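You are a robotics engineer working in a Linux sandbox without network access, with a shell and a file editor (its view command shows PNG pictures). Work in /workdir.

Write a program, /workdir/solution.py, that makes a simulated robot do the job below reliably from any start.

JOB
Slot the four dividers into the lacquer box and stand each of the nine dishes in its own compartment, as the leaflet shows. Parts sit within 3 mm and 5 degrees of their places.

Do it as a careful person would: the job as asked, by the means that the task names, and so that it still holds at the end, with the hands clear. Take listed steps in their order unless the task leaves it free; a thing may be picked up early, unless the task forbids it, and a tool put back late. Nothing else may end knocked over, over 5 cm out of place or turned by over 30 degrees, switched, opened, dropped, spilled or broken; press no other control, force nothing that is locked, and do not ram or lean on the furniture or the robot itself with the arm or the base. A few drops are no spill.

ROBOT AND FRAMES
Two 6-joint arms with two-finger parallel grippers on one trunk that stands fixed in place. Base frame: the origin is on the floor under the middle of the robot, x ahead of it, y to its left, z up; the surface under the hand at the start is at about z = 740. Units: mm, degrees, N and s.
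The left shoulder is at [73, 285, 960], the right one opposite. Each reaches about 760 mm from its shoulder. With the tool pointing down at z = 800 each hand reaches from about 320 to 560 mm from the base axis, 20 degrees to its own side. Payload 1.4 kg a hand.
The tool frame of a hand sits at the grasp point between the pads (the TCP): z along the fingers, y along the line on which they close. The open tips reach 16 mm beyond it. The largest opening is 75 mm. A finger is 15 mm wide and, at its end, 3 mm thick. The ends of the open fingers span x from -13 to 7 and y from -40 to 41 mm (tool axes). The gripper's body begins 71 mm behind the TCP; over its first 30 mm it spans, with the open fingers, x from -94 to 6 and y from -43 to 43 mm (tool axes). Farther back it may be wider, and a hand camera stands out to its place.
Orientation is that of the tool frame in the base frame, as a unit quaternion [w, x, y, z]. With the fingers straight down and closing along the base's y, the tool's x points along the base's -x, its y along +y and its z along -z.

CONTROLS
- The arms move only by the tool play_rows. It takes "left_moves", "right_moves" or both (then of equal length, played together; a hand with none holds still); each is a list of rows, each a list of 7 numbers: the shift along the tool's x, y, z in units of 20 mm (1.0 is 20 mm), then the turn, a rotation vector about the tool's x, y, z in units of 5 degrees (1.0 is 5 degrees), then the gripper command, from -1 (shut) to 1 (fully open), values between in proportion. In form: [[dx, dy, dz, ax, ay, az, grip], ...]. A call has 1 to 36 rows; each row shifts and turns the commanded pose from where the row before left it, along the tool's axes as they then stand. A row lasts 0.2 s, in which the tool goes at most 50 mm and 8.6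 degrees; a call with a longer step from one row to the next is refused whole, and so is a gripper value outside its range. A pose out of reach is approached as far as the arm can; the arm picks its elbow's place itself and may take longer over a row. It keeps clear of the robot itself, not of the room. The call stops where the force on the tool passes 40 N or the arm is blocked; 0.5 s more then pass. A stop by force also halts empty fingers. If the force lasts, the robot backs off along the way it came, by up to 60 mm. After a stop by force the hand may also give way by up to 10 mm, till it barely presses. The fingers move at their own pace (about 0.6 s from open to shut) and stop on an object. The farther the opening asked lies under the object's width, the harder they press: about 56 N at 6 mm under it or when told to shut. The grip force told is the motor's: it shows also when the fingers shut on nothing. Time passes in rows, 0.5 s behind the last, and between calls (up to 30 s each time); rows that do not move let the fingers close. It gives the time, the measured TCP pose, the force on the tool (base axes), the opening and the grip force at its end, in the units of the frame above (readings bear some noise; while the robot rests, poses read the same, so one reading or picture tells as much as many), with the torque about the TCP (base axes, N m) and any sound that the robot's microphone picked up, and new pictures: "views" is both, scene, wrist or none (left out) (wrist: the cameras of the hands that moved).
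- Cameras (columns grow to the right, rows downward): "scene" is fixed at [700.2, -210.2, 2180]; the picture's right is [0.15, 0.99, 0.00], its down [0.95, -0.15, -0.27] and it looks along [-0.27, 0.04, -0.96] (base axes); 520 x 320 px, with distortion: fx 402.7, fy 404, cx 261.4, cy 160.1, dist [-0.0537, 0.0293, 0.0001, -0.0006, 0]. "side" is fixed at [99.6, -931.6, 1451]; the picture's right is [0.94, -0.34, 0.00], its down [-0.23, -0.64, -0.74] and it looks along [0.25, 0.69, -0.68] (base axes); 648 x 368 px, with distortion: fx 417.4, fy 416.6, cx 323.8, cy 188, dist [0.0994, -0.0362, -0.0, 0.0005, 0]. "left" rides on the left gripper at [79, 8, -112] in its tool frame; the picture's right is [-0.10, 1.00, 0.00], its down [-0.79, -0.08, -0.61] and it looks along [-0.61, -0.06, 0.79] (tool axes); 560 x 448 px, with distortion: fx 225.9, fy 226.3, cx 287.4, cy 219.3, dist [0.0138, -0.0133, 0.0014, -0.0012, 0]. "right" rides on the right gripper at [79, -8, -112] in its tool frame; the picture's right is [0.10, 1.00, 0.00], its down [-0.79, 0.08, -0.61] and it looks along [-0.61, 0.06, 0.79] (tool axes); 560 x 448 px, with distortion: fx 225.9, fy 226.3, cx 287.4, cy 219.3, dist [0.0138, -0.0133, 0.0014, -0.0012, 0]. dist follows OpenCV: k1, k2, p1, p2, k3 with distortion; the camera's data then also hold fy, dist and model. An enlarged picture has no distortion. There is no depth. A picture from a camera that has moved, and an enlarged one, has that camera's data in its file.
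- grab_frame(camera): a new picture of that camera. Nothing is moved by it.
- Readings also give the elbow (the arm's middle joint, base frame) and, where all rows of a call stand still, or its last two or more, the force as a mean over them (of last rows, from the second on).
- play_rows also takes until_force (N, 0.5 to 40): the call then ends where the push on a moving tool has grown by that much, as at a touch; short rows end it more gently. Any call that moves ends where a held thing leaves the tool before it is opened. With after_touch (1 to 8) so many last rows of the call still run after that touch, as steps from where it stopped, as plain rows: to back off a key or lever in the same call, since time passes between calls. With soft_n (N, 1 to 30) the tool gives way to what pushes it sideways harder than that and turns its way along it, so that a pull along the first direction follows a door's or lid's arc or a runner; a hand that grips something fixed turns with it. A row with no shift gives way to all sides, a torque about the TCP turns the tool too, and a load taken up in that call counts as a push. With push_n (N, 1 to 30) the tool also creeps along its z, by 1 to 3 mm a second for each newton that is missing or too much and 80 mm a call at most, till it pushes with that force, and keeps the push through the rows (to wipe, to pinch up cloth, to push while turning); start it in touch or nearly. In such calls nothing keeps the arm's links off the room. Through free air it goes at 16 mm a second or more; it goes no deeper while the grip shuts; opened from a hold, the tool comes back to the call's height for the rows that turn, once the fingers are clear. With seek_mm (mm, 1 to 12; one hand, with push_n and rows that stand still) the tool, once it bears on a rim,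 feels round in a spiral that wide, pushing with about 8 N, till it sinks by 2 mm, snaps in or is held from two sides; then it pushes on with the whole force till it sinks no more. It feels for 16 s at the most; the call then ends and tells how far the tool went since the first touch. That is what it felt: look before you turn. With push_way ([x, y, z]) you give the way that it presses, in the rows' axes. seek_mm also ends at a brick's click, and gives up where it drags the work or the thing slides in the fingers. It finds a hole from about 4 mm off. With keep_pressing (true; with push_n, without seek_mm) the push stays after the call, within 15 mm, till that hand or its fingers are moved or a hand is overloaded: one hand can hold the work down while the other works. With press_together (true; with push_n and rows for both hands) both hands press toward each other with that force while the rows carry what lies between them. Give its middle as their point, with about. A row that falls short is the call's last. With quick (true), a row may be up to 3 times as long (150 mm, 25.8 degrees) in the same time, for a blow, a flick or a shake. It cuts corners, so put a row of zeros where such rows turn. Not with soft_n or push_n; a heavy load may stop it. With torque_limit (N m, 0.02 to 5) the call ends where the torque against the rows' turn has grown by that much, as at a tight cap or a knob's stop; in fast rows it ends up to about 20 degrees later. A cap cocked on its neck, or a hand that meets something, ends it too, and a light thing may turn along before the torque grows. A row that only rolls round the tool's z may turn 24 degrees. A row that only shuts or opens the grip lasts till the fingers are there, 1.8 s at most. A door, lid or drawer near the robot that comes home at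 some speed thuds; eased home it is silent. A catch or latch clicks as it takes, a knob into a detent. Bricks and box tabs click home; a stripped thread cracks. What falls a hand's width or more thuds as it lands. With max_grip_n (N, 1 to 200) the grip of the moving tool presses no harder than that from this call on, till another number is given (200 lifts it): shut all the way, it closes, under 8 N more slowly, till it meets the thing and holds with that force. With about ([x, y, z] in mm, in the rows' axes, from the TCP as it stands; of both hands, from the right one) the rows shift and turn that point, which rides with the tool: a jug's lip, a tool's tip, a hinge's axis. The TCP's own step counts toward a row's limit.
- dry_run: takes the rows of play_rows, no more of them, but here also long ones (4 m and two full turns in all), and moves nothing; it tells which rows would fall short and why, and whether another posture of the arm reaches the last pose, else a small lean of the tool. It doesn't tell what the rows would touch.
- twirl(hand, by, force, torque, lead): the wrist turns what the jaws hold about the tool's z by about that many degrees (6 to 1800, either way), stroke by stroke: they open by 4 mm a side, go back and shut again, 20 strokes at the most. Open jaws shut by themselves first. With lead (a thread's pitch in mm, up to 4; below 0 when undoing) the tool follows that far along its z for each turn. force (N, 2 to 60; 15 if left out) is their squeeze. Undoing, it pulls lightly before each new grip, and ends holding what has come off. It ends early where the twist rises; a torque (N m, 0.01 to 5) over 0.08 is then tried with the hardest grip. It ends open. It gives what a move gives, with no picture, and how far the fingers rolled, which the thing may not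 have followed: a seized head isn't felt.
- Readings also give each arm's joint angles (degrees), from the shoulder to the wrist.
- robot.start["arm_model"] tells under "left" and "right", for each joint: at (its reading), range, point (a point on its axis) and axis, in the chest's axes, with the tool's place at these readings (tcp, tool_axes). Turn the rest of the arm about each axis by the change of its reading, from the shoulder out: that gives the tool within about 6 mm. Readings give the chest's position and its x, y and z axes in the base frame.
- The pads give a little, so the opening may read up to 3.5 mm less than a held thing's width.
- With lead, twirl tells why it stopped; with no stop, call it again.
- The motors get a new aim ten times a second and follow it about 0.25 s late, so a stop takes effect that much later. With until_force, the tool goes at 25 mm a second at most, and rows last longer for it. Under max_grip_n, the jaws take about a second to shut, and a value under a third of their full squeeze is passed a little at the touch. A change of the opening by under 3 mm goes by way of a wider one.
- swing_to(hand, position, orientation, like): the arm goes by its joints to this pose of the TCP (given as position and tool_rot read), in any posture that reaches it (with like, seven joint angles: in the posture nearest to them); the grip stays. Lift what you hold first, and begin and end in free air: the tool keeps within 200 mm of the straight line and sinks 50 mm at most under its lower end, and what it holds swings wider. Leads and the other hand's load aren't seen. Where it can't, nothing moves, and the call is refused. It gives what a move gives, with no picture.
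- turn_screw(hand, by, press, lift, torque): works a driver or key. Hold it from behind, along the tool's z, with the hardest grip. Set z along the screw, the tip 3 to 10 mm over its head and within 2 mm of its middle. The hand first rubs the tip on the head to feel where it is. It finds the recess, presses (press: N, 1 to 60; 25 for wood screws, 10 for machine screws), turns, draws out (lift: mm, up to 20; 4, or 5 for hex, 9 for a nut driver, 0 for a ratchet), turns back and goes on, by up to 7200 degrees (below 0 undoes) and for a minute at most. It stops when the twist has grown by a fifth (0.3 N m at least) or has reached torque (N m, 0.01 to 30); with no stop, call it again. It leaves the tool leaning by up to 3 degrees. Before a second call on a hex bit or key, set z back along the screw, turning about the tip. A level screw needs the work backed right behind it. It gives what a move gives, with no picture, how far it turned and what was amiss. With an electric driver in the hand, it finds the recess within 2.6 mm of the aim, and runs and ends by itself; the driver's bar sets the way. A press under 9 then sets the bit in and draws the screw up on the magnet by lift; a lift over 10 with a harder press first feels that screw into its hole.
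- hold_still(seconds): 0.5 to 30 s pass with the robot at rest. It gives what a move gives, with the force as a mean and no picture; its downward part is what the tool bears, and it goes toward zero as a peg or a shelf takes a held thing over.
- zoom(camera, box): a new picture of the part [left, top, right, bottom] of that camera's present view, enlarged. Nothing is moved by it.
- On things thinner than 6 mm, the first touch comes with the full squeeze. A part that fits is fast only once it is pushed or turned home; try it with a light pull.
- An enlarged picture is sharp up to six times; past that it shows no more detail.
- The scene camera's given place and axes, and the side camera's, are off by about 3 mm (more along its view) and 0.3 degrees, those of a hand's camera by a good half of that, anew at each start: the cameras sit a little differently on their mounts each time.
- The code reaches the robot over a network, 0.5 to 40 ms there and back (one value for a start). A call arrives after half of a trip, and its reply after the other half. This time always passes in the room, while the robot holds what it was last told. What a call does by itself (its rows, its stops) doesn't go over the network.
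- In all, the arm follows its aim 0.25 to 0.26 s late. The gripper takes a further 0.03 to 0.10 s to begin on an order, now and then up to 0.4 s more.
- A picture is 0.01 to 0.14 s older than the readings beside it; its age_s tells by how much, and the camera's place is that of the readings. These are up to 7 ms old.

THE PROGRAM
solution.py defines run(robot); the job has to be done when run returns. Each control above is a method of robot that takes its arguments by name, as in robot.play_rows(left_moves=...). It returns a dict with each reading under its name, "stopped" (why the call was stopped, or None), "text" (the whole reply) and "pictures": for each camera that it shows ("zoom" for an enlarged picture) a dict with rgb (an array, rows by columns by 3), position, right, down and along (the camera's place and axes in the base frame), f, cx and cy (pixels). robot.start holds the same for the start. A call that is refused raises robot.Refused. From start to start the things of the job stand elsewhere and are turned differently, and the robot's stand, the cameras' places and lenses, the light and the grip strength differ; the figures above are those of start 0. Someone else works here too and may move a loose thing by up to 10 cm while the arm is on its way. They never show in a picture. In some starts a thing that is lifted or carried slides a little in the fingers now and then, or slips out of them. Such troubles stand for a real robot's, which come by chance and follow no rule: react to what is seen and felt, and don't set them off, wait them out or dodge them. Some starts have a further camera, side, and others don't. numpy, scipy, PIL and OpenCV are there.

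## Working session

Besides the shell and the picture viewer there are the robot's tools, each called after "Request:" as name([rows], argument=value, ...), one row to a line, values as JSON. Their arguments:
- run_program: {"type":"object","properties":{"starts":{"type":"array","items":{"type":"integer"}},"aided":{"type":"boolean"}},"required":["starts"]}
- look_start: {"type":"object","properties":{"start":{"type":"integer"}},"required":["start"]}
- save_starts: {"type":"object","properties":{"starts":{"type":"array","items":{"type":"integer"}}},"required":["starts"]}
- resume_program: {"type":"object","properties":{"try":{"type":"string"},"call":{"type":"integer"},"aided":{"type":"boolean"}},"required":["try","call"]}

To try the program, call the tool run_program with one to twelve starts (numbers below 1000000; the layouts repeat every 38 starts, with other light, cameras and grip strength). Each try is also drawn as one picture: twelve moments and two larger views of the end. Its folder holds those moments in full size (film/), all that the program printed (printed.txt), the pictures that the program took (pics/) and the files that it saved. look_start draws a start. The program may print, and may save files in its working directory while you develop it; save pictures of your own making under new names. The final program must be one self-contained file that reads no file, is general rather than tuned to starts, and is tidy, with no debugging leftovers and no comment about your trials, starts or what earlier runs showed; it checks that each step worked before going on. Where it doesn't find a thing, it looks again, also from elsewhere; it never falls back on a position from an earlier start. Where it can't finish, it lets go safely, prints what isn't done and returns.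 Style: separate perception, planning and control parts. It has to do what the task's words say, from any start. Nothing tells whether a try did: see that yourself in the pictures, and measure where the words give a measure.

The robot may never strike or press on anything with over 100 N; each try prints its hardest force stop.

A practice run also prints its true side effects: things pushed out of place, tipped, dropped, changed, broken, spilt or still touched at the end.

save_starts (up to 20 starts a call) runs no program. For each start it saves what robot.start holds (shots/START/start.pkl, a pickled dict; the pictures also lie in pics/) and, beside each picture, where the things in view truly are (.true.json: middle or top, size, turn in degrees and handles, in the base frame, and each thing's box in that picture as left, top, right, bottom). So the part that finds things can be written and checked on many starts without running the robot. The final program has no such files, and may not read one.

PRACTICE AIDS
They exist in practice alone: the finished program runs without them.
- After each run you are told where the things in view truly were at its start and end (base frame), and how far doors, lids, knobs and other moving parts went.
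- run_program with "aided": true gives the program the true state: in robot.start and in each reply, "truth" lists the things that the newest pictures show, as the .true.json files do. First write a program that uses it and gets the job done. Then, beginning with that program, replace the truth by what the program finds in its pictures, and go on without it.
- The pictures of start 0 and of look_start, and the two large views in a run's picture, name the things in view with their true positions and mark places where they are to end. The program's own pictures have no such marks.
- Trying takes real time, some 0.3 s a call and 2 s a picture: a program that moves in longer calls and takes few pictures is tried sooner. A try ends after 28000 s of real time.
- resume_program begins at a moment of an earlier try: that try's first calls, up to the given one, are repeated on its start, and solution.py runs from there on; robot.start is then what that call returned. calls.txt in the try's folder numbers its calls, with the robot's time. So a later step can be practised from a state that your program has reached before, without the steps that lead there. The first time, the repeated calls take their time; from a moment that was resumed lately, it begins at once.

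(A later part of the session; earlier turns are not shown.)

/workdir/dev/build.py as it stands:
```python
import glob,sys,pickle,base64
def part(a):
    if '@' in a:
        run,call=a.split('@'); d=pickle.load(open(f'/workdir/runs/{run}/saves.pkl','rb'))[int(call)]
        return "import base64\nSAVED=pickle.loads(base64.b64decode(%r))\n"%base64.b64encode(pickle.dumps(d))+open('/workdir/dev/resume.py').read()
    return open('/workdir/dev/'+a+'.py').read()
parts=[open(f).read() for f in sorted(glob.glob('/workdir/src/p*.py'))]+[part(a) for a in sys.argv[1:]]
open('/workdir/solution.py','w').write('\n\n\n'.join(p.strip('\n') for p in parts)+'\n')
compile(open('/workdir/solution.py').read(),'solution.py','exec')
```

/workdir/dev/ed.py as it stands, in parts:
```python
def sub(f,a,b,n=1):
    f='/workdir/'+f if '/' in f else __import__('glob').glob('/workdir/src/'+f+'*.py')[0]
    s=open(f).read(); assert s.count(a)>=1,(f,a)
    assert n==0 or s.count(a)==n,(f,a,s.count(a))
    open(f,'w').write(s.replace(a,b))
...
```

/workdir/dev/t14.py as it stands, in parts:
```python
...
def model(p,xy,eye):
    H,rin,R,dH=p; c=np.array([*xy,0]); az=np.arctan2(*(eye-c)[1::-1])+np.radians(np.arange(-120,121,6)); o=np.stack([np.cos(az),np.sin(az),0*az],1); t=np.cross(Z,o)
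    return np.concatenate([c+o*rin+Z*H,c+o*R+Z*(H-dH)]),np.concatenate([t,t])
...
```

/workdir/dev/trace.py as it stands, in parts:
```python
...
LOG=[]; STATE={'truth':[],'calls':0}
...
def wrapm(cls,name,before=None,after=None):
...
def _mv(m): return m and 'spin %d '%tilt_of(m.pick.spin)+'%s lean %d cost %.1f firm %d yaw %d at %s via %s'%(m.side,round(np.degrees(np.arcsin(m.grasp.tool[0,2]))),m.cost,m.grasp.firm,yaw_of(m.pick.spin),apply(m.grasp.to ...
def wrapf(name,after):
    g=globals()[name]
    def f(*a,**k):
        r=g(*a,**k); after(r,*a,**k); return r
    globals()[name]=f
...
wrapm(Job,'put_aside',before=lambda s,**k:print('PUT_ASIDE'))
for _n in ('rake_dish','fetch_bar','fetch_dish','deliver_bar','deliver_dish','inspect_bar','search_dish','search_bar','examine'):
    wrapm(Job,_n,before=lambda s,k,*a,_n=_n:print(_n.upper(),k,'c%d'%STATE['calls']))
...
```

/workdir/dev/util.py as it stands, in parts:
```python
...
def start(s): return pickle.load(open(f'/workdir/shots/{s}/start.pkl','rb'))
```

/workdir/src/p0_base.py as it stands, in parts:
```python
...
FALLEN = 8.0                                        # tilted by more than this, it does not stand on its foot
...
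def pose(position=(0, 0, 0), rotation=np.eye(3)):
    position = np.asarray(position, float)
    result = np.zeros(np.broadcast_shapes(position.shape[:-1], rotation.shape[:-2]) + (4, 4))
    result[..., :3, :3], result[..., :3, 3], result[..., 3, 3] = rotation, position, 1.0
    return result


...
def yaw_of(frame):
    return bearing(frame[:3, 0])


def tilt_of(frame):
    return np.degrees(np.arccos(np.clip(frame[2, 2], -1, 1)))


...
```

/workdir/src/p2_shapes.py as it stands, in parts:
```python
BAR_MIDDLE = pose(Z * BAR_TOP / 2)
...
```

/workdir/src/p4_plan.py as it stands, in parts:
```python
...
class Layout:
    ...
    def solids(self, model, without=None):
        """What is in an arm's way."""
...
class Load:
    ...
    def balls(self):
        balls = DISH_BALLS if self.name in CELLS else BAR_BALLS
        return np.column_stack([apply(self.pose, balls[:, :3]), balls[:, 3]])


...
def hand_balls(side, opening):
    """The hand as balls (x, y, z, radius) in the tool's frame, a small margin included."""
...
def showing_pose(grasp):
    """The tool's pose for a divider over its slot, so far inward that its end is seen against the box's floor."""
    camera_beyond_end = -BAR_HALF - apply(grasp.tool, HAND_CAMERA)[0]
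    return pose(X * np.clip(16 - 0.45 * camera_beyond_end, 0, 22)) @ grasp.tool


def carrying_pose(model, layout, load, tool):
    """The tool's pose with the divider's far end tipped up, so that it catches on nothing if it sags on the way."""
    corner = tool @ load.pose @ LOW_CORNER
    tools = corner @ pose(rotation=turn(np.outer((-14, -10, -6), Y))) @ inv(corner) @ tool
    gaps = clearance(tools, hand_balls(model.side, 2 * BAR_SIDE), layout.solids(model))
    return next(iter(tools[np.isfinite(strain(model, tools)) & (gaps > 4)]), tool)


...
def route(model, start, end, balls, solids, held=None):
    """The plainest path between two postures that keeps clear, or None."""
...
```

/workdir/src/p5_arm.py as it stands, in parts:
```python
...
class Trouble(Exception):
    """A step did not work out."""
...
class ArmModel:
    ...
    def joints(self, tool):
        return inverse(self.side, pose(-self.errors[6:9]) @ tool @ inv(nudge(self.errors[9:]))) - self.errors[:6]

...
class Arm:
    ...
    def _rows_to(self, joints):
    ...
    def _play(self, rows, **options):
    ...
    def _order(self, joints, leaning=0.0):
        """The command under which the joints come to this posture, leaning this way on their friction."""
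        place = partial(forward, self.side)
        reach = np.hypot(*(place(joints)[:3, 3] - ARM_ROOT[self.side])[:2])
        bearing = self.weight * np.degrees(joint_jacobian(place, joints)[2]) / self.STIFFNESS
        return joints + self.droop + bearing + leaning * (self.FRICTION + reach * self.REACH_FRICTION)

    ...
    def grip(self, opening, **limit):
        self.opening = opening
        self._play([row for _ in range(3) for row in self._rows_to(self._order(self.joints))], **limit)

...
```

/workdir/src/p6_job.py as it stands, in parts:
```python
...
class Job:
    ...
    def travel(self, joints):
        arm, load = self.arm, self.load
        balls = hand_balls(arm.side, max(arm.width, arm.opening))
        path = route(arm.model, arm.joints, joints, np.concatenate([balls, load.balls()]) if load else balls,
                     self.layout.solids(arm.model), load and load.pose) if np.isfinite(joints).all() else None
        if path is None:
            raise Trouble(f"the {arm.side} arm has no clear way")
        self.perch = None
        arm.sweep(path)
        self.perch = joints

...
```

```bash
cd /workdir/dev; cat > /tmp/e.py <<'EOF'
from ed import *
sub('p6','''        path = route(arm.model, arm.joints, joints, np.concatenate([balls, load.balls()]) if load else balls,
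                     self.layout.solids(arm.model), load and load.pose) if np.isfinite(joints).all() else None
''','''        held = load.pose if load and not load.grasp.edgewise else None
        path = route(arm.model, arm.joints, joints, np.concatenate([balls, load.balls()]) if load else balls,
                     self.layout.solids(arm.model), held) if np.isfinite(joints).all() else None
''')
EOF
PYTHONPATH=. python3 /tmp/e.py
python3 - <<'EOF'
p='/workdir/dev/trace.py'
s=open(p).read()
s=s.replace("for _n in ('rake_dish','fetch_bar','fetch_dish','deliver_bar','deliver_dish','inspect_bar','search_dish','search_bar','examine'):","for _n in ('deliver_bar','hand_over'): wrapm(Job,_n,before=lambda s,*a,_n=_n:print(_n.upper(),s.load.name,'c%d'%STATE['calls']))\nfor _n in ('rake_dish','fetch_bar','fetch_dish','deliver_dish','inspect_bar','search_dish','search_bar','examine','fetch_fallen_bar','examine_strips'):")
s+='''
_ffb=fit_fallen_bar
def fit_fallen_bar(view,kind,strip):
    i=view.index; del view.index; r=_ffb(view,kind,strip); view.index=i
    print(' FALLEN #%d'%i,kind,strip[:3,3],round(yaw_of(strip)),None if r is None else ((r@BAR_MIDDLE)[:3,3],round(yaw_of(r),1),round(tilt_of(r))))
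    if r is not None: LOG[i]['fits'].append(dict(name='bar_outline',kw=dict(kind=kind,ground=None),pose=r,share=1))
    return r
wrapf('plan_fallen_bar',lambda r,*a:print(' PLAN fallen',_mv(r))); wrapf('plan_handover',lambda r,*a:print(' PLAN handover',r and (r[0][:3,3],_mv(r[1]))))
'''
open(p,'w').write(s)
EOF
cat > dropbar.py <<'EOF'
_ins=Job.insert_bar
def insert_bar(self,slot,way,gap):
    if 'rng' not in STATE:
        STATE['rng']=np.random.default_rng(int(abs(self.robot.start['left_wrist_force'][0])*10+self.robot.start['left_position'][0]*10))
        STATE['drops']=[int(STATE['rng'].integers(0,2)),int(STATE['rng'].integers(2,4))]
    rng=STATE['rng']; n=len(self.layout.filled)
    if n not in STATE['drops']: return _ins(self,slot,way,gap)
    STATE['drops'].remove(n)
    arm,load=self.arm,self.load
    above=pose(way)@self.layout.box@slot@showing_pose(load.grasp)
    goal=arm.model.joints(carrying_pose(arm.model,self.layout,load,above))
    path=route(arm.model,arm.joints,goal,np.concatenate([hand_balls(arm.side,5),load.balls()]),self.layout.solids(arm.model),load.pose)
    k=int(len(path)*rng.uniform(0.15,0.7)); rows=[]
    for i,q in enumerate(path[:k+3]):
        if i==k: arm.opening=30
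        rows+=arm._rows_to(arm._order(q))
    arm._play(rows); arm.grip(0)
    print('DROPBAR',load.name,k,len(path),'c%d'%STATE['calls'])
    raise Trouble('dropped on purpose')
Job.insert_bar=insert_bar
_und=Job.undone
Job.undone=lambda s:[t for t in _und(s) if 'divider' in t]
EOF
cd ..; python3 dev/build.py trace dropbar; sed -n 1,400p src/p3_survey.py
```

```text
# ======================================================================================================
# Perception: the table as the fixed camera shows it
# ======================================================================================================

TABLE_COLOUR = np.array([165.0, 133.0, 92.0])

# How each dish looks from above: red, green, blue and their spread in rings from its middle out to its rim.
DISH_RINGS = (0, 7, 13, 18, 22, 25.5)
DISH_LOOKS = {
    "black bean": ((42, 39, 37, 27), (43, 40, 38, 25), (41, 38, 35, 24), (53, 49, 45, 39), (173, 166, 157, 62)),
    "egg roll": ((217, 186, 66, 19), (214, 185, 65, 21), (206, 171, 72, 39), (97, 71, 38, 68), (69, 66, 81, 38)),
    "kelp roll": ((91, 81, 53, 81), (73, 71, 48, 66), (56, 53, 37, 33), (57, 47, 25, 35), (161, 136, 75, 51)),
    "fish cake": ((207, 156, 164, 66), (200, 135, 153, 57), (154, 100, 110, 76), (76, 57, 52, 62), (81, 68, 56, 38)),
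    "prawn": ((96, 84, 49, 37), (188, 109, 75, 63), (161, 101, 69, 67), (68, 76, 49, 36), (86, 120, 104, 34)),
    "chestnut": ((176, 134, 24, 49), (205, 166, 42, 56), (170, 130, 32, 54), (113, 79, 29, 36), (114, 79, 82, 32)),
    "lotus root": ((219, 211, 197, 49), (183, 172, 154, 75), (208, 199, 182, 63), (137, 132, 113, 98),
                   (90, 96, 61, 32)),
    "salmon roe": ((176, 63, 29, 26), (171, 62, 27, 23), (165, 60, 28, 24), (120, 51, 32, 39), (140, 120, 109, 44)),
    "carrot": ((142, 129, 46, 46), (180, 108, 41, 55), (153, 85, 36, 74), (101, 54, 32, 49), (164, 119, 115, 49)),
}
DISH_GLAZES = {"black bean": (210, 207, 196), "egg roll": (70, 89, 136), "kelp roll": (198, 170, 69),
               "fish cake": (62, 52, 49), "prawn": (76, 145, 134), "chestnut": (125, 79, 119),
               "lotus root": (91, 120, 62), "salmon roe": (167, 162, 148), "carrot": (220, 171, 174)}
DISH_LIES = [pose(Z * height, turn(tilt * axis))
             for tilt, count in ((0, 3), (30, 6), (60, 10), (90, 18), (120, 10), (150, 6), (180, 1))
             for axis in circle(count) for height in ((-6, 10, 24) if tilt < 45 else (0,))]


def wooden(chart):
    """The cells that have about the colour of the table top."""
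    return ((chart.red > 70) & (np.abs(chart.green - 0.8 * chart.red) < 0.12 * chart.red)
            & (np.abs(chart.blue - 0.55 * chart.red) < 0.17 * chart.red))


def white_balance(view):
    """The gains that give the table top its usual colour."""
    chart = Chart(view, TABLE_Z, 10.0, (330, -550), (900, 650))
    wood = wooden(chart)
    return TABLE_COLOUR / np.median(chart.rgb[wood], 0) if wood.sum() > 300 else np.ones(3)


def stitched(whole, tiles, scale):
    """One sharp view from enlarged parts of a picture, each brought to the exposure of the whole."""
    def lens(view):
        return np.array([[view.focal[0], 0, view.centre[0]], [0, view.focal[1], view.centre[1]], [0, 0, 1]]
                        ) @ view.pose[:3, :3].T

    size = tuple(int(length) for length in whole.size * scale)
    total, weights = np.zeros(size[::-1] + (3,), np.float32), np.full(size[::-1] + (1,), 1e-6, np.float32)
    for tile in tiles:
        pixels = np.stack(np.meshgrid(*map(np.arange, tile.size)), -1)
        rays = np.dstack([pixels, np.ones(pixels.shape[:2])]) @ inv(lens(tile)).T
        wanted = whole.colours(whole.project(whole.pose[:3, 3] + 1000 * rays))
        gain = (cv2.blur(wanted, (81, 81)) + 2) / (cv2.blur(tile.rgb, (81, 81)) + 2)
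        weight = np.minimum(pixels, tile.size - 1 - pixels).min(-1, keepdims=True).astype(np.float32)
        warp = np.diag([scale, scale, 1.0]) @ lens(whole) @ inv(lens(tile))
        total += cv2.warpPerspective(tile.rgb * gain * weight, warp, size)
        weights += cv2.warpPerspective(weight, warp, size)[..., None]
    right, down, along, position = whole.pose[:3].T
    (focal_x, focal_y), (centre_x, centre_y) = whole.focal * scale, whole.centre * scale
    return View(dict(rgb=total / weights * white_balance(whole), position=position, right=right, down=down, along=along,
                     f=focal_x, fy=focal_y, cx=centre_x, cy=centre_y))


class Chart:
    """A view redrawn on a level plane. Rows run along x and columns along y."""

    def __init__(self, view, height, step, low=WORK_AREA[0], high=WORK_AREA[1]):
        self.step = step
        self.places = np.dstack(np.meshgrid(np.arange(low[0], high[0], step), np.arange(low[1], high[1], step),
                                            [height], indexing="ij"))
        pixels = view.project(self.places)
        self.shown = view.shows(pixels)
        self.rgb = view.colours(pixels) * self.shown[..., None]
        self.red, self.green, self.blue = np.moveaxis(self.rgb, -1, 0)

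    def offsets(self, reach, yaw=0.0):
        """The coordinates of a kernel's cells, in axes turned by yaw."""
        span = np.arange(-int(reach / self.step), int(reach / self.step) + 1) * self.step
        return np.moveaxis(np.dstack(np.meshgrid(span, span, indexing="ij")) @ turn(Z * yaw)[:2, :2], -1, 0)

    @staticmethod
    def mean_under(image, cells):
        return cv2.filter2D(image.astype(np.float32), -1, (cells / cells.sum()).astype(np.float32),
                            borderType=cv2.BORDER_CONSTANT)

    def rectangles(self, mask, half, border, yaws):
        """For each cell, how well a rectangle there is filled by the mask with a free border, and its best yaw."""
        scores = []
        for yaw in yaws:
            along, across = self.offsets(np.hypot(*half) + 1.5 * border, yaw)
            beyond = np.maximum(np.abs(along) - half[0], np.abs(across) - half[1])
            scores.append(self.mean_under(mask, beyond <= 0) - self.mean_under(mask, (beyond > 0) & (beyond <= border)))
        return np.max(scores, 0), np.asarray(yaws)[np.argmax(scores, 0)]

    def peaks(self, score, least, spacing):
        """The cells that are the best of their neighbourhood, the best first."""
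        window = np.ones((2 * int(spacing / self.step) + 1,) * 2, np.uint8)
        cells = np.argwhere((score >= least) & (score == cv2.dilate(score, window)))
        return sorted(map(tuple, cells), key=lambda cell: -score[cell])


def find_table(view):
    """The least and the greatest x and y of the table top within the work area."""
    chart = Chart(view, TABLE_Z, 6.0)
    top = cv2.morphologyEx(np.uint8(wooden(chart) & (chart.blue < 0.68 * chart.red)), cv2.MORPH_OPEN, np.ones((4, 4)))
    return np.percentile(chart.places[top > 0, :2], (0, 100), 0) if top.any() else np.array(WORK_AREA)


def find_box(view, filled):
    """The box's pose, or None. filled lists the dividers that are in it."""
    chart = Chart(view, TABLE_Z + BOX_TOP, 4.0)
    lacquer = np.clip(4 * (chart.red - chart.green - 2 * np.abs(chart.green - chart.blue)) / (chart.red + 20) - 1, 0, 1)
    score, yaw = chart.rectangles(lacquer, (BOX_INNER, BOX_INNER), 16, range(-45, 45, 3))
    guesses = [level_pose(chart.places[cell] - Z * BOX_TOP, yaw[cell]) for cell in chart.peaks(score, 0.04, 30)[:4]]
    fit = best_fit(view, lambda eye: box_outline(eye, filled), guesses, (5, 5, 0.01, 0.01, 0.01, 2))
    return fit.pose if fit.holds(0.6) else None


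def find_leaflet(view):
    """The pose of the middle of the leaflet's lower edge, or None."""
    chart = Chart(view, TABLE_Z, 4.0, low=(330, -550), high=(1000, 600))
    paper = ((chart.blue > 0.74 * chart.red) & (chart.blue < 1.1 * chart.red) & (chart.blue > 115)).astype(np.uint8)
    patches, _ = cv2.findContours(paper, cv2.RETR_EXTERNAL, cv2.CHAIN_APPROX_SIMPLE)
    if not patches:
        return None
    sheet = cv2.fillConvexPoly(0 * paper, cv2.convexHull(max(patches, key=cv2.contourArea)), 1)
    guesses = []
    for yaw in range(-20, 21, 5):
        back, along = chart.offsets(LEAFLET_HALF + 50, yaw)
        inside = (back > 0) & (back < 25) & (np.abs(along) < LEAFLET_HALF)
        around = (np.abs(back) < 25) & (np.abs(along) < LEAFLET_HALF + 35) & ~inside
        score = chart.mean_under(sheet, inside) - chart.mean_under(sheet, around)
        guesses += [level_pose(chart.places[cell], yaw) for cell in chart.peaks(score, 0.4, 40)[:1]]
    fit = best_fit(view, leaflet_outline, guesses, (6, 10, 0.01, 0.01, 0.01, 2))
    return fit.pose if fit.holds(0.4) else None


def find_racked_bars(view):
    """The dividers that stand on the blue tray, as (kind, pose)."""
    chart = Chart(view, TRAY_Z + BAR_TOP / 2, 2.5)
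    tray = ((chart.blue > 1.15 * chart.red) & (chart.blue > 62)).astype(np.uint8)
    gaps = cv2.morphologyEx(tray, cv2.MORPH_BLACKHAT, np.ones((13, 13), np.uint8))
    score, yaw = chart.rectangles(gaps, (BAR_HALF, 6), 12, range(-40, 41, 2))
    bars, doubt = [], (4, 3, 0.01, 0.01, 0.01, 1)
    for cell in chart.peaks(score, 0.15, 25)[:8]:
        guess = level_pose(chart.places[cell] - Z * BAR_TOP / 2, yaw[cell])
        fits = {kind: fit_shape(view, partial(bar_outline, kind=kind, ground="tray"), guess, doubt)
                for kind in ("plain", "black")}
        kind = "plain" if looks_plain(view, fits["plain"].pose) else "black"
        if fits[kind].holds(0.55) and all(distance(fits[kind].pose, other) > 20 for _, other in bars):
            bars.append((kind, fits[kind].pose))
    return bars


def looks_plain(view, bar):
    top = apply(bar, np.linspace((-100, 0, BAR_TOP), (100, 0, BAR_TOP), 40))
    red, green, blue = np.median(view.colours(view.project(top)[None])[0], 0)
    return green > 1.1 * blue + 8


def ring_looks(chart):
    """For each cell, the mean colour and its spread in what shows of each ring round it."""
    radius = np.hypot(*chart.offsets(DISH_RINGS[-1]))
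    layers = np.dstack([chart.rgb, (chart.rgb ** 2).sum(-1), chart.shown])
    rings = np.stack([chart.mean_under(layers, (radius >= inner) & (radius < outer))
                      for inner, outer in zip(DISH_RINGS, DISH_RINGS[1:])], 2)
    rings = rings[..., :4] / np.maximum(rings[..., 4:], 0.05)
    rings[..., 3] = np.sqrt(np.maximum(rings[..., 3] - (rings[..., :3] ** 2).sum(-1), 0))
    return rings


def dish_likeness(chart):
    """For each dish and cell, how alike the rings round the cell are to that dish, whatever the light."""
    def pattern(rings):
        level = rings[..., :3].mean((-1, -2), keepdims=True) * np.float32([1, 1, 1, 0])
        flat = (rings - level).reshape(rings.shape[:-2] + (-1,))
        return flat / np.hypot(np.linalg.norm(flat, axis=-1, keepdims=True), 20)

    unseen = chart.mean_under(~chart.shown, np.hypot(*chart.offsets(DISH_RADIUS)) < DISH_RADIUS)
    seen, flaw = pattern(ring_looks(chart)), 0.6 * np.maximum(0.55 - roundness(chart), 0) + 0.25 * unseen ** 2
    return {name: seen @ pattern(np.float32(look)) - flaw for name, look in DISH_LOOKS.items()}


def roundness(chart):
    """For each cell, how well the edges at a lip's distance run round it, from -1 to 1."""
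    along_x, along_y = np.gradient(chart.rgb, axis=(0, 1))
    strength = (along_x ** 2 + along_y ** 2).sum(-1) + 20
    doubled = [(along_x ** 2 - along_y ** 2).sum(-1) / strength, 2 * (along_x * along_y).sum(-1) / strength]
    x, y = chart.offsets(DISH_RADIUS + 2)
    lip, angle = np.abs(np.hypot(x, y) - (DISH_RADIUS + DISH_MOUTH) / 2) < 2.5, np.arctan2(y, x)
    kernels = [lip * wave(2 * angle) / lip.sum() for wave in (np.cos, np.sin)]
    shown = cv2.erode(np.float32(chart.shown), None)
    total = sum(cv2.filter2D(part * shown, -1, kernel) for part, kernel in zip(doubled, kernels))
    return total / np.maximum(chart.mean_under(shown, lip), 0.4)


def find_dishes(view, box):
    """The pose of each dish that can be seen standing."""
    chart = Chart(view, TRAY_Z - 2 + DISH_RIM, 1.6)
    sightings = [(score[cell], name, chart.places[cell])
                 for name, score in dish_likeness(chart).items() for cell in chart.peaks(score, 0.8, 20)[:4]]
    dishes = {}
    for _, name, rim in sorted(sightings, key=lambda sighting: -sighting[0]):
        sunk = np.abs(apply(inv(box), rim)[:2]).max() < BOX_OUTER
        if sunk:
            rim = view.on_plane(view.project(rim), TABLE_Z + BOX_FLOOR + DISH_RIM)[0]
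        place = rim - Z * DISH_RIM
        if name not in dishes and all(np.linalg.norm(place - other[:3, 3]) > 45 for other in dishes.values()):
            fit = fit_shape(view, partial(dish_outline, sunk=sunk), pose(place), (1.5, 1.5, 0.01, 0.01, 0.01, 0.01))
            if fit.holds(0.5):
                dishes[name] = fit.pose
    return dishes


def colour_step(first, second):
    """How much two colours differ, in hue more than in brightness."""
    red, green, blue = np.moveaxis(np.log(np.add(first, 12) / np.add(second, 12)), -1, 0)
    return np.sqrt(8 * (red - green) ** 2 + 5.5 * (green - blue) ** 2 + (red + green + blue) ** 2 / 9)


def glaze_likeness(rgb, name):
    return np.exp(-colour_step(rgb, DISH_GLAZES[name]) ** 2)


def find_glaze(view, name):
    """Places where the glaze of a dish shows in a patch that ends all round, the likeliest first."""
    chart = Chart(view, TABLE_Z + BOX_FLOOR + DISH_RADIUS, 4.0)
    rays = unit(chart.places - view.pose[:3, 3])
    across = unit(np.cross(rays, Y))
    spokes = np.array([x * across + y * np.cross(rays, across) for x, y, _ in circle(12)])
    rings = [view.project(chart.places + radius * spokes) for radius in (14, 35)]
    inner, outer = (np.array([view.colours(pixels) for pixels in ring]) for ring in rings)
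    shown = view.shows(rings[0])
    alike = (shown * (glaze_likeness(inner, name) - 0.6 * glaze_likeness(outer, name))).mean(0)
    ends = np.percentile(np.where(shown, np.minimum(colour_step(inner, outer) / 0.7, 1), 1), 20, 0)
    return [chart.places[cell] for cell in chart.peaks(cv2.GaussianBlur(alike * ends, (0, 0), 1), 0.06, 30)]


def standing_out(view, silhouette):
    """The step in colour that runs nearly all the way round a silhouette."""
    border = np.argwhere(silhouette > cv2.erode(silhouette, None))[:, ::-1]
    if len(border) < 10:
        return 0.0
    pixels = border[:, None] + unit(border - border.mean(0))[:, None] * np.c_[[-5, -3.5, -2, 2, 3, 4]]
    inside, outside = (part.mean(1) for part in np.split(view.colours(pixels), 2, 1))
    steps = colour_step(inside, outside)[view.shows(pixels).all(1)]
    return np.percentile(steps, 15) if len(steps) >= 10 else 0.0


def fit_stray_dish(view, name, point, floor):
    """The pose of a dish near this point, whichever way it lies, or None. Outline and glaze both have to fit."""
    glaze, centre = glaze_likeness(view.smooth, name), Z * DISH_TOP / 2

    def silhouette(dish, margin=0):
        return view.covered([apply(dish, DISH_WALL), apply(dish, DISH_BASE)], margin)

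    def overlap(dish):
        body, near = (silhouette(dish, margin) > view.hidden for margin in (0, 10))
        food = (view.covered([apply(dish, DISH_FOOD)], 0) > 0) & (apply(inv(dish), view.pose[:3, 3])[2] > DISH_RIM)
        return glaze[body > food].sum() / ((body > food).sum() + glaze[near > body].sum() + 0.2 * glaze[food].sum() + 1)

    def refit(guess, doubt, freedom=2.0):
        return fit_shape(view, dish_outline, guess, [doubt] * 2 + [doubt * freedom] * 4, pose(apply(guess, centre)))

    def at_rest(fit, tilt, anchor, height, margin):
        """The dish as it would rest on the floor at this tilt, with its anchor at this height, if that fits as well."""
        (resting,) = view.on_plane(view.project(apply(fit.pose, anchor)), floor + height)
        righting = turn(unit(np.cross(Z, fit.pose[:3, 2])) * (tilt - tilt_of(fit.pose)))
        settled = refit(pose(resting, righting @ fit.pose[:3, :3]) @ pose(-anchor), 1.5, 0.1)
        return settled if settled.share >= fit.share - margin else fit

    guesses, chance = [pose(point) @ lie @ pose(-centre) for lie in DISH_LIES], np.random.default_rng(0)
    for doubt, keep in ((6, 12), (3, 6), (1.5, 1)):
        fits = [refit(pose(chance.normal(size=3) * doubt * (0.5, 0.5, 1)) @ guess, doubt) for guess in guesses]
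        fits = sorted(fits, key=lambda fit: -fit.share - overlap(fit.pose))[:keep]
        guesses = [fit.pose for fit in fits] * 2
    (fit,) = fits
    contrast = standing_out(view, silhouette(fit.pose))
    if fit.count < 40 or contrast < 0.2 or fit.share + overlap(fit.pose) + min(contrast, 0.45) < 1.4:
        return None
    if tilt_of(fit.pose) < 45:
        fit = at_rest(fit, 0, Z * DISH_RIM, DISH_RIM, 0.2 if fit.pose[2, 3] < floor - 3 else 0.0)
    elif abs(tilt_of(fit.pose) - 90) < 12:
        fit = at_rest(fit, 90, centre, DISH_RADIUS, 0.2)
    return fit.pose if 10 < apply(fit.pose, centre)[2] - floor < 58 else None


def find_strips(view, kind):
    """Level frames along the strips that have a divider's colour and length, the likeliest first."""
    chart = Chart(view, TRAY_Z + BAR_TOP / 2, 4.0)
    alike = np.exp(-colour_step(chart.rgb, BAR_COLOURS[kind]) ** 2)
    narrow = cv2.morphologyEx(alike, cv2.MORPH_TOPHAT, np.uint8(np.hypot(*chart.offsets(20)) < 19))
    score, yaw = chart.rectangles(narrow, (BAR_HALF, BAR_TOP / 2), 10, range(-90, 90, 3))
    return [level_pose(chart.places[cell], yaw[cell]) for cell in chart.peaks(score, 0.25, 40)]


def fit_fallen_bar(view, kind, strip):
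    """The pose of a divider that lies on its side along this strip, or None. Its notches tell which way round."""
    def notch_shows(bar):
        height = BAR_TOP - 3 if kind == "plain" else 3
        places = [[(slot + aside, 0, height) for slot in (-SLOT_AT, SLOT_AT)] for aside in (0, -10, 10)]
        notches, *flanks = view.colours(view.project(apply(bar, places)))
        return min(colour_step(notches, flanks).min(0).mean(), 1)

    middles = [raised(strip, height) @ nudge((along, 0, 0, roll, 0, 0))
               for height in (-8, 4, 17) for along in (-12, 0, 12) for roll in (-90, 90)]
    fits = [fit_shape(view, partial(bar_outline, kind=kind), middle @ inv(BAR_MIDDLE), (6, 4, 6, 10, 2, 2), middle)
            for middle in middles]
    fit = max(fits, key=lambda fit: fit.share + 0.3 * notch_shows(fit.pose))
    return fit.pose if fit.holds(0.7, 80) and notch_shows(fit.pose) > 0.3 else None


def find_free_spots(view, things):
    """Places among the things where a dish can stand: the wood of the table or of a tray runs on all round them."""
    chart = Chart(view, TRAY_Z - 2, 4.0)
    red, green, blue = np.moveaxis(np.log(cv2.GaussianBlur(chart.rgb, (0, 0), 1) + 10), -1, 0)
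    disc = (np.hypot(*chart.offsets(DISH_RADIUS + 22)) < DISH_RADIUS + 20).astype(np.uint8)
    change = sum(cv2.morphologyEx(layer, cv2.MORPH_GRADIENT, disc) for layer in (green / 3, red - green, green - blue))
    among = cv2.convexHull(np.float32([frame[:2, 3] for frame in things]))
    spots = []
    for place in chart.places[(change < 0.42) & (red > blue + 0.2)]:
        if (cv2.pointPolygonTest(among, tuple(place[:2]), False) > 0
                and all(np.linalg.norm(place - other) > 26 for other in spots)):
            spots.append(place)
    return [pose(place) for place in spots]
```

Request:
run_program(starts=[0,2,3,15], aided=true)

```text
start 0: the program ran to its end; ended at 1303 s after 722 calls; force stops 0; side effects: none; picture: runs/052_start0/film.png
truly, at the start (base frame, mm): lacquer box middle [368.0, -85.0, 755.0], turned -87.0 degrees; plain divider middle [404.0, 218.0, 755.0], turned 3.0 degrees; black divider middle [402.0, 268.0, 755.0], turned 3.0 degrees; plain divider middle [410.0, 118.0, 755.0], turned 3.0 degrees; black divider middle [407.0, 168.0, 755.0], turned 3.0 degrees; black bean dish middle [461.0, -459.0, 764.0], turned 179.0 degrees; egg roll dish middle [547.0, -387.0, 764.0], turned 151.0 degrees; kelp roll dish middle [230.0, -384.0, 762.0], turned 112.0 degrees; fish cake dish middle [550.0, -140.0, 760.0], turned -166.0 degrees; prawn dish middle [315.0, -293.0, 764.0], turned 58.0 degrees; chestnut dish middle [320.0, -578.0, 760.0], turned -109.0 degrees; lotus root dish middle [334.0, -401.0, 764.0], turned 23.0 degrees; salmon roe dish middle [536.0, -471.0, 764.0], turned 57.0 degrees; carrot dish middle [429.0, -387.0, 764.0], turned -113.0 degrees; divider tray middle [406.0, 193.0,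 746.0], turned -87.0 degrees; serving tray middle [415.0, -375.0, 746.0], turned -90.0 degrees
truly, at the end (base frame, mm): lacquer box middle [368.0, -85.0, 755.0], turned -87.0 degrees; plain divider middle [408.0, -83.0, 758.0], turned 93.0 degrees; black divider middle [402.0, 268.0, 755.0], turned 3.0 degrees; plain divider middle [412.0, 137.0, 755.0], turned 2.0 degrees; black divider middle [408.0, 168.0, 755.0], turned 3.0 degrees; black bean dish middle [461.0, -459.0, 764.0], turned 179.0 degrees; egg roll dish middle [547.0, -387.0, 764.0], turned 151.0 degrees; kelp roll dish middle [230.0, -384.0, 762.0], turned 112.0 degrees; fish cake dish middle [550.0, -140.0, 760.0], turned -166.0 degrees; prawn dish middle [315.0, -293.0, 764.0], turned 58.0 degrees; chestnut dish middle [320.0, -578.0, 760.0], turned -109.0 degrees; lotus root dish middle [334.0, -401.0, 764.0], turned 23.0 degrees; salmon roe dish middle [536.0, -471.0, 764.0], turned 57.0 degrees; carrot dish middle [429.0, -387.0, 764.0], turned -113.0 degrees; divider tray middle [406.0, 193.0, 746.0], turned -87.0 degrees

start 2: the program ran to its end; ended at 696 s after 395 calls; force stops 0; side effects: none; picture: runs/052_start2/film.png
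truly, at the start (base frame, mm): lacquer box middle [490.0, 6.0, 755.0], turned -5.0 degrees; plain divider middle [465.0, 310.0, 755.0], turned 0.0 degrees; black divider middle [465.0, 360.0, 755.0], turned 0.0 degrees; plain divider middle [465.0, 210.0, 755.0], turned 0.0 degrees; black divider middle [465.0, 260.0, 755.0], turned 0.0 degrees; black bean dish middle [465.0, -357.0, 764.0], turned -90.0 degrees; egg roll dish middle [459.0, -482.0, 760.0], turned 154.0 degrees; kelp roll dish middle [626.0, -489.0, 760.0], turned 87.0 degrees; fish cake dish middle [564.0, -281.0, 764.0], turned 65.0 degrees; prawn dish middle [344.0, -209.0, 764.0], turned 100.0 degrees; chestnut dish middle [730.0, -267.0, 760.0], turned -130.0 degrees; lotus root dish middle [686.0, -372.0, 760.0], turned 40.0 degrees; salmon roe dish middle [455.0, -178.0, 764.0], turned -27.0 degrees; carrot dish middle [539.0, -178.0, 764.0], turned 86.0 degrees; divider tray middle [465.0, 285.0, 746.0], turned -90.0 degrees; serving tray middle [465.0, -275.0, 746.0], turned -90.0 degrees
truly, at the end (base frame, mm): lacquer box middle [490.0, 6.0, 755.0], turned -5.0 degrees; plain divider middle [529.0, 2.0, 758.0], turned -95.0 degrees; black divider middle [486.0, -33.0, 758.0], turned -5.0 degrees; plain divider middle [451.0, 9.0, 758.0], turned -95.0 degrees; black divider middle [494.0, 45.0, 758.0], turned -5.0 degrees; black bean dish middle [465.0, -357.0, 764.0], turned -90.0 degrees; egg roll dish middle [459.0, -482.0, 760.0], turned 154.0 degrees; kelp roll dish middle [626.0, -489.0, 760.0], turned 87.0 degrees; fish cake dish middle [564.0, -281.0, 764.0], turned 65.0 degrees; prawn dish middle [344.0, -209.0, 764.0], turned 100.0 degrees; chestnut dish middle [730.0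, -267.0, 760.0], turned -130.0 degrees; lotus root dish middle [686.0, -372.0, 760.0], turned 40.0 degrees; salmon roe dish middle [455.0, -178.0, 764.0], turned -27.0 degrees; carrot dish middle [539.0, -178.0, 764.0], turned 86.0 degrees; divider tray middle [465.0, 285.0, 746.0], turned -90.0 degrees

start 3: the program ran to its end; ended at 4151 s after 1679 calls; force stops 0; side effects: none; picture: runs/052_start3/film.png
truly, at the start (base frame, mm): lacquer box middle [415.0, 1.0, 755.0], turned -87.0 degrees; plain divider middle [465.0, 310.0, 755.0], turned 0.0 degrees; black divider middle [465.0, 360.0, 755.0], turned 0.0 degrees; plain divider middle [465.0, 210.0, 755.0], turned 0.0 degrees; black divider middle [465.0, 260.0, 755.0], turned 0.0 degrees; black bean dish middle [563.0, -436.0, 760.0], turned 100.0 degrees; egg roll dish middle [732.0, -266.0, 760.0], turned -129.0 degrees; kelp roll dish middle [348.0, -274.0, 764.0], turned -16.0 degrees; fish cake dish middle [553.0, -290.0, 764.0], turned -40.0 degrees; prawn dish middle [348.0, -192.0, 764.0], turned 58.0 degrees; chestnut dish middle [476.0, -448.0, 760.0], turned 53.0 degrees; lotus root dish middle [463.0, -248.0, 764.0], turned -166.0 degrees; salmon roe dish middle [595.0, -40.0, 760.0], turned 117.0 degrees; carrot dish middle [363.0, -480.0, 760.0], turned 106.0 degrees; serving tray middle [448.0, -274.0, 746.0], turned -90.0 degrees; divider tray middle [465.0, 285.0, 746.0], turned -90.0 degrees
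truly, at the end (base frame, mm): lacquer box middle [387.0, 15.0, 755.0], turned -87.0 degrees; plain divider middle [427.0, 17.0, 758.0], turned -87.0 degrees; black divider middle [472.0, 107.0, 781.0], turned 2.0 degrees; plain divider middle [348.0, 13.0, 758.0], turned -87.0 degrees; black divider middle [389.0, -25.0, 758.0], turned 3.0 degrees; black bean dish middle [563.0, -436.0, 760.0], turned 100.0 degrees; egg roll dish middle [732.0, -266.0, 760.0], turned -129.0 degrees; kelp roll dish middle [348.0, -274.0, 764.0], turned -16.0 degrees; fish cake dish middle [553.0, -290.0, 764.0], turned -40.0 degrees; prawn dish middle [348.0, -192.0, 764.0], turned 58.0 degrees; chestnut dish middle [476.0, -448.0, 760.0], turned 53.0 degrees; lotus root dish middle [463.0, -248.0, 764.0], turned -166.0 degrees; salmon roe dish middle [595.0, -40.0, 760.0], turned 117.0 degrees; carrot dish middle [363.0, -480.0, 760.0], turned 106.0 degrees; divider tray middle [465.0, 286.0, 746.0], turned -90.0 degrees

start 15: the program ran to its end; ended at 809 s after 494 calls; force stops 0; side effects: none; picture: runs/052_start15/film.png
truly, at the start (base frame, mm): lacquer box middle [346.0, -47.0, 755.0], turned 87.0 degrees; plain divider middle [358.0, 270.0, 755.0], turned -5.0 degrees; black divider middle [362.0, 320.0, 755.0], turned -5.0 degrees; plain divider middle [350.0, 171.0, 755.0], turned -5.0 degrees; black divider middle [354.0, 220.0, 755.0], turned -5.0 degrees; black bean dish middle [365.0, -407.0, 764.0], turned -90.0 degrees; egg roll dish middle [545.0, -468.0, 760.0], turned 86.0 degrees; kelp roll dish middle [372.0, -322.0, 764.0], turned -101.0 degrees; fish cake dish middle [368.0, -498.0, 760.0], turned -156.0 degrees;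 prawn dish middle [269.0, -229.0, 764.0], turned 110.0 degrees; chestnut dish middle [177.0, -268.0, 760.0], turned 84.0 degrees; lotus root dish middle [228.0, -489.0, 760.0], turned -57.0 degrees; salmon roe dish middle [497.0, -268.0, 765.0], turned 59.0 degrees; carrot dish middle [467.0, -349.0, 764.0], turned -111.0 degrees; serving tray middle [365.0, -325.0, 746.0], turned -90.0 degrees; divider tray middle [356.0, 245.0, 746.0], turned -95.0 degrees
truly, at the end (base frame, mm): lacquer box middle [399.0, -31.0, 755.0], turned 84.0 degrees; plain divider middle [360.0, -27.0, 758.0], turned -96.0 degrees; black divider middle [403.0, 8.0, 758.0], turned -6.0 degrees; plain divider middle [438.0, -35.0, 758.0], turned -96.0 degrees; black divider middle [395.0, -70.0, 758.0], turned -6.0 degrees; black bean dish middle [365.0, -407.0, 764.0], turned -90.0 degrees; egg roll dish middle [545.0, -468.0, 760.0], turned 86.0 degrees; kelp roll dish middle [372.0, -322.0, 764.0], turned -101.0 degrees; fish cake dish middle [368.0, -498.0, 760.0], turned -156.0 degrees; prawn dish middle [269.0, -229.0, 764.0], turned 110.0 degrees; chestnut dish middle [177.0, -268.0, 760.0], turned 84.0 degrees; lotus root dish middle [228.0, -489.0, 760.0], turned -57.0 degrees; salmon roe dish middle [497.0, -268.0, 765.0], turned 59.0 degrees; carrot dish middle [467.0, -349.0, 764.0], turned -111.0 degrees; divider tray middle [358.0, 264.0, 746.0], turned -94.0 degrees
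truly, parts that move: gift box right front ear turns from 90 (shut) to 0 (open) degrees: -0 at the start, -0 to -0 on the way, -0 at the end
```

```bash
cd /workdir; for s in 0 2; do echo == $s; grep -v '^   ' runs/052_start$s/printed.txt | cut -c1-170 | head -70; done
```

```text
== 0
SURVEY #0 c17 box [382.71 -84.56] 2.9 bars 4 + 0 dishes 9 placed 0 leaflet True
SURVEY #17 c65 box [382.71 -84.56] 2.9 bars 4 + 0 dishes 9 placed 0 leaflet True
CAL right 8 [-0.06 -0.14  0.1  -2.05 -1.07 -2.7   5.08  0.02 -0.56 -0.33  0.74 -0.69 -0.05  0.12  0.03]
CAL left 8 [ 0.98  0.7  -0.49  6.23 -0.51  0.56 33.39 -0.02 -6.13  0.05 -0.37  0.07  0.18  0.1  -0.  ]
FETCH_BAR plain c65
 PLAN spin 0 left lean 10 cost 0.7 firm 1 yaw 0 at [-55.   0.  17.] via None
 PLAN spin 0 left lean 10 cost 0.7 firm 1 yaw 0 at [-55.   0.  17.] via None
DELIVER_BAR plain c76
DROPBAR plain 8 22 c78
TROUBLE c78 dropped on purpose [406. 112. 843.] 0.0
Setback: dropped on purpose
SURVEY #21 c91 box [382.71 -84.56] 2.9 bars 3 + 0 dishes 9 placed 0 leaflet True
FETCH_BAR plain c91
 PLAN spin 0 left lean 10 cost 0.7 firm 1 yaw 0 at [-55.   0.  17.] via None
 PLAN spin 0 right lean 5 cost 0.4 firm 1 yaw 0 at [-55.   0.  17.] via None
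TROUBLE c97 the hand's camera does not show the plain divider where it was [292. 113. 827.] 25.5
Setback: the hand's camera does not show the plain divider where it was
SURVEY #24 c111 box [382.71 -84.56] 2.9 bars 3 + 0 dishes 9 placed 0 leaflet True
SEARCH_BAR plain c111
EXAMINE_STRIPS plain c121
 FALLEN #26 plain [444.  152.  755.5] -57 (array([445.39, 150.33, 766.52]), np.float64(-57.0), 112)
FETCH_FALLEN_BAR plain c124
 PLAN fallen spin 0 left lean 0 cost 0.3 firm 1 yaw 0 at [ 0.   5.5 11.5] via None
HAND_OVER plain c130
 PLAN None
 PLAN None
 PLAN spin 0 right lean 40 cost 9.5 firm 1 yaw 0 at [-90.   0.  17.] via None
 PLAN spin 0 right lean 40 cost 10.7 firm 1 yaw 0 at [-90.   0.  22.] via None
 PLAN spin 0 right lean 20 cost 3.4 firm 1 yaw 0 at [-78.   0.  17.] via None
 PLAN None
 PLAN None
 PLAN None
 PLAN spin 0 right lean 30 cost 7.3 firm 1 yaw 0 at [-90.   0.  17.] via None
 PLAN None
 PLAN None
 PLAN spin 0 right lean 25 cost 10.3 firm 1 yaw 0 at [-106.    0.   22.] via None
 PLAN spin 0 right lean 45 cost 10.5 firm 1 yaw 0 at [-78.   0.  17.] via None
 PLAN spin 0 right lean 45 cost 11.7 firm 1 yaw 0 at [-90.   0.  17.] via None
 PLAN spin 0 right lean 10 cost 1.0 firm 1 yaw 0 at [-62.   0.  17.] via None
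 PLAN None
 PLAN spin 0 right lean 35 cost 7.8 firm 1 yaw 0 at [-90.   0.  17.] via None
 PLAN spin 0 right lean 15 cost 2.8 firm 1 yaw 0 at [-78.   0.  17.] via None
 PLAN spin 0 right lean 20 cost 3.2 firm 1 yaw 0 at [-78.   0.  17.] via None
 PLAN None
 PLAN spin 0 right lean 15 cost 1.5 firm 1 yaw 0 at [-62.   0.  17.] via None
 PLAN None
 PLAN spin 0 right lean 25 cost 4.8 firm 1 yaw 0 at [-78.   0.  17.] via None
 PLAN None
 PLAN None
 PLAN spin 0 right lean 10 cost 2.0 firm 1 yaw 0 at [-78.   0.  17.] via None
 PLAN spin 0 right lean 0 cost 0.5 firm 1 yaw 0 at [-62.   0.  17.] via None
 PLAN spin 0 right lean 5 cost 0.6 firm 1 yaw 0 at [-62.   0.  17.] via None
 PLAN None
 PLAN spin 0 right lean 20 cost 2.3 firm 1 yaw 0 at [-62.   0.  17.] via None
 PLAN None
 PLAN None
 PLAN spin 0 right lean 15 cost 2.4 firm 1 yaw 0 at [-78.   0.  17.] via None
 PLAN spin 0 right lean 30 cost 7.0 firm 1 yaw 0 at [-90.   0.  17.] via None
 PLAN spin 0 right lean 10 cost 0.9 firm 1 yaw 0 at [-62.   0.  17.] via None
 PLAN spin 0 right lean 15 cost 2.6 firm 1 yaw 0 at [-78.   0.  17.] via None
 PLAN None
 PLAN spin 0 right lean 25 cost 3.9 firm 1 yaw 0 at [-69.   0.  17.] via None
 PLAN spin 0 right lean 0 cost 0.5 firm 1 yaw 0 at [-62.   0.  17.] via None
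 PLAN spin 0 right lean 10 cost 3.8 firm 1 yaw 0 at [-90.   0.  17.] via None
 PLAN handover (array([473.53,   7.71, 844.6 ]), 'spin 0 right lean 10 cost 1.0 firm 1 yaw 0 at [-62.   0.  17.] via None')
DELIVER_BAR plain c150
 INSERTED True
FETCH_BAR plain c164
 PLAN spin 0 left lean 10 cost 0.7 firm 1 yaw 0 at [-55.   0.  17.] via None
 PLAN spin 0 right lean -5 cost 1.5 firm 1 yaw 0 at [-62.   0.  17.] via None
== 2
SURVEY #0 c16 box [486.24   5.34] -5.3 bars 4 + 0 dishes 9 placed 0 leaflet True
SURVEY #17 c63 box [486.25   5.34] -5.3 bars 4 + 0 dishes 9 placed 0 leaflet True
CAL right 8 [ 0.81  0.61 -0.61  4.45 -3.2   3.82 10.11  0.69 -5.59  0.18  0.12  0.11  0.08  0.33 -0.07]
CAL left 8 [-0.27 -0.17  0.6   0.04  1.02 -1.77 -1.61 -1.78 -1.51  0.07 -0.14 -0.05  0.1   0.12  0.04]
FETCH_BAR plain c63
 PLAN spin 0 left lean 25 cost 3.4 firm 1 yaw 0 at [-62.   0.  17.] via None
 PLAN spin 0 left lean 25 cost 3.4 firm 1 yaw 0 at [-62.   0.  17.] via None
DELIVER_BAR plain c76
 INSERTED True
INSPECT_BAR plain c95
FETCH_BAR plain c97
 PLAN spin 0 left lean -5 cost 0.2 firm 1 yaw 0 at [-55.   0.  17.] via None
DELIVER_BAR plain c115
DROPBAR plain 11 25 c117
TROUBLE c117 dropped on purpose [433. 142. 846.] 0.0
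Setback: dropped on purpose
SURVEY #34 c131 box [486.32   5.37] -5.3 bars 2 + 1 dishes 9 placed 0 leaflet True
INSPECT_BAR plain c131
TROUBLE c137 the plain divider is not to be seen in its slot [375.  45. 827.] 75.0
Setback: the plain divider is not to be seen in its slot
SURVEY #38 c150 box [486.33   5.36] -5.3 bars 2 + 1 dishes 9 placed 0 leaflet True
SEARCH_BAR plain c150
EXAMINE_STRIPS plain c160
 FALLEN #40 plain [496.  152.  755.5] -36 (array([493.41, 145.91, 769.87]), np.float64(-38.3), 104)
FETCH_FALLEN_BAR plain c162
 PLAN fallen spin 0 left lean 0 cost 1.9 firm 1 yaw 0 at [ 0.  -5.5 11.5] via None
HAND_OVER plain c168
 PLAN None
 PLAN None
 PLAN None
 PLAN None
 PLAN None
 PLAN None
 PLAN spin 0 right lean 45 cost 11.0 firm 1 yaw 180 at [-90.   0.  17.] via None
 PLAN None
 PLAN None
 PLAN None
 PLAN None
 PLAN spin 0 right lean 35 cost 7.9 firm 1 yaw 180 at [-90.   0.  17.] via None
 PLAN None
 PLAN None
 PLAN None
 PLAN None
 PLAN None
 PLAN None
 PLAN None
 PLAN None
 PLAN spin 0 right lean 40 cost 9.4 firm 1 yaw 180 at [-90.   0.  17.] via None
 PLAN spin 0 right lean 35 cost 9.2 firm 1 yaw 180 at [-78.   0.  22.] via None
 PLAN spin 0 right lean 20 cost 3.3 firm 1 yaw 180 at [-69.   0.  17.] via None
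 PLAN None
 PLAN None
 PLAN spin 0 right lean 40 cost 7.7 firm 1 yaw 180 at [-62.   0.  17.] via None
 PLAN None
 PLAN spin 0 right lean 15 cost 2.0 firm 1 yaw 180 at [-69.   0.  17.] via None
 PLAN None
 PLAN None
 PLAN spin 0 right lean 40 cost 10.4 firm 1 yaw 180 at [-90.   0.  17.] via None
 PLAN None
 PLAN None
 PLAN spin 0 right lean 20 cost 3.1 firm 1 yaw 180 at [-69.   0.  17.] via None
 PLAN None
 PLAN None
 PLAN spin 0 right lean 35 cost 7.3 firm 1 yaw 180 at [-90.   0.  17.] via None
 PLAN None
 PLAN None
 PLAN spin 0 right lean -5 cost 4.8 firm 1 yaw 180 at [-62.   0.  22.] via None
 PLAN handover (array([473.53,  67.71, 844.6 ]), 'spin 0 right lean 15 cost 2.0 firm 1 yaw 180 at [-69.   0.  17.] via None')
DELIVER_BAR plain c187
 INSERTED True
```

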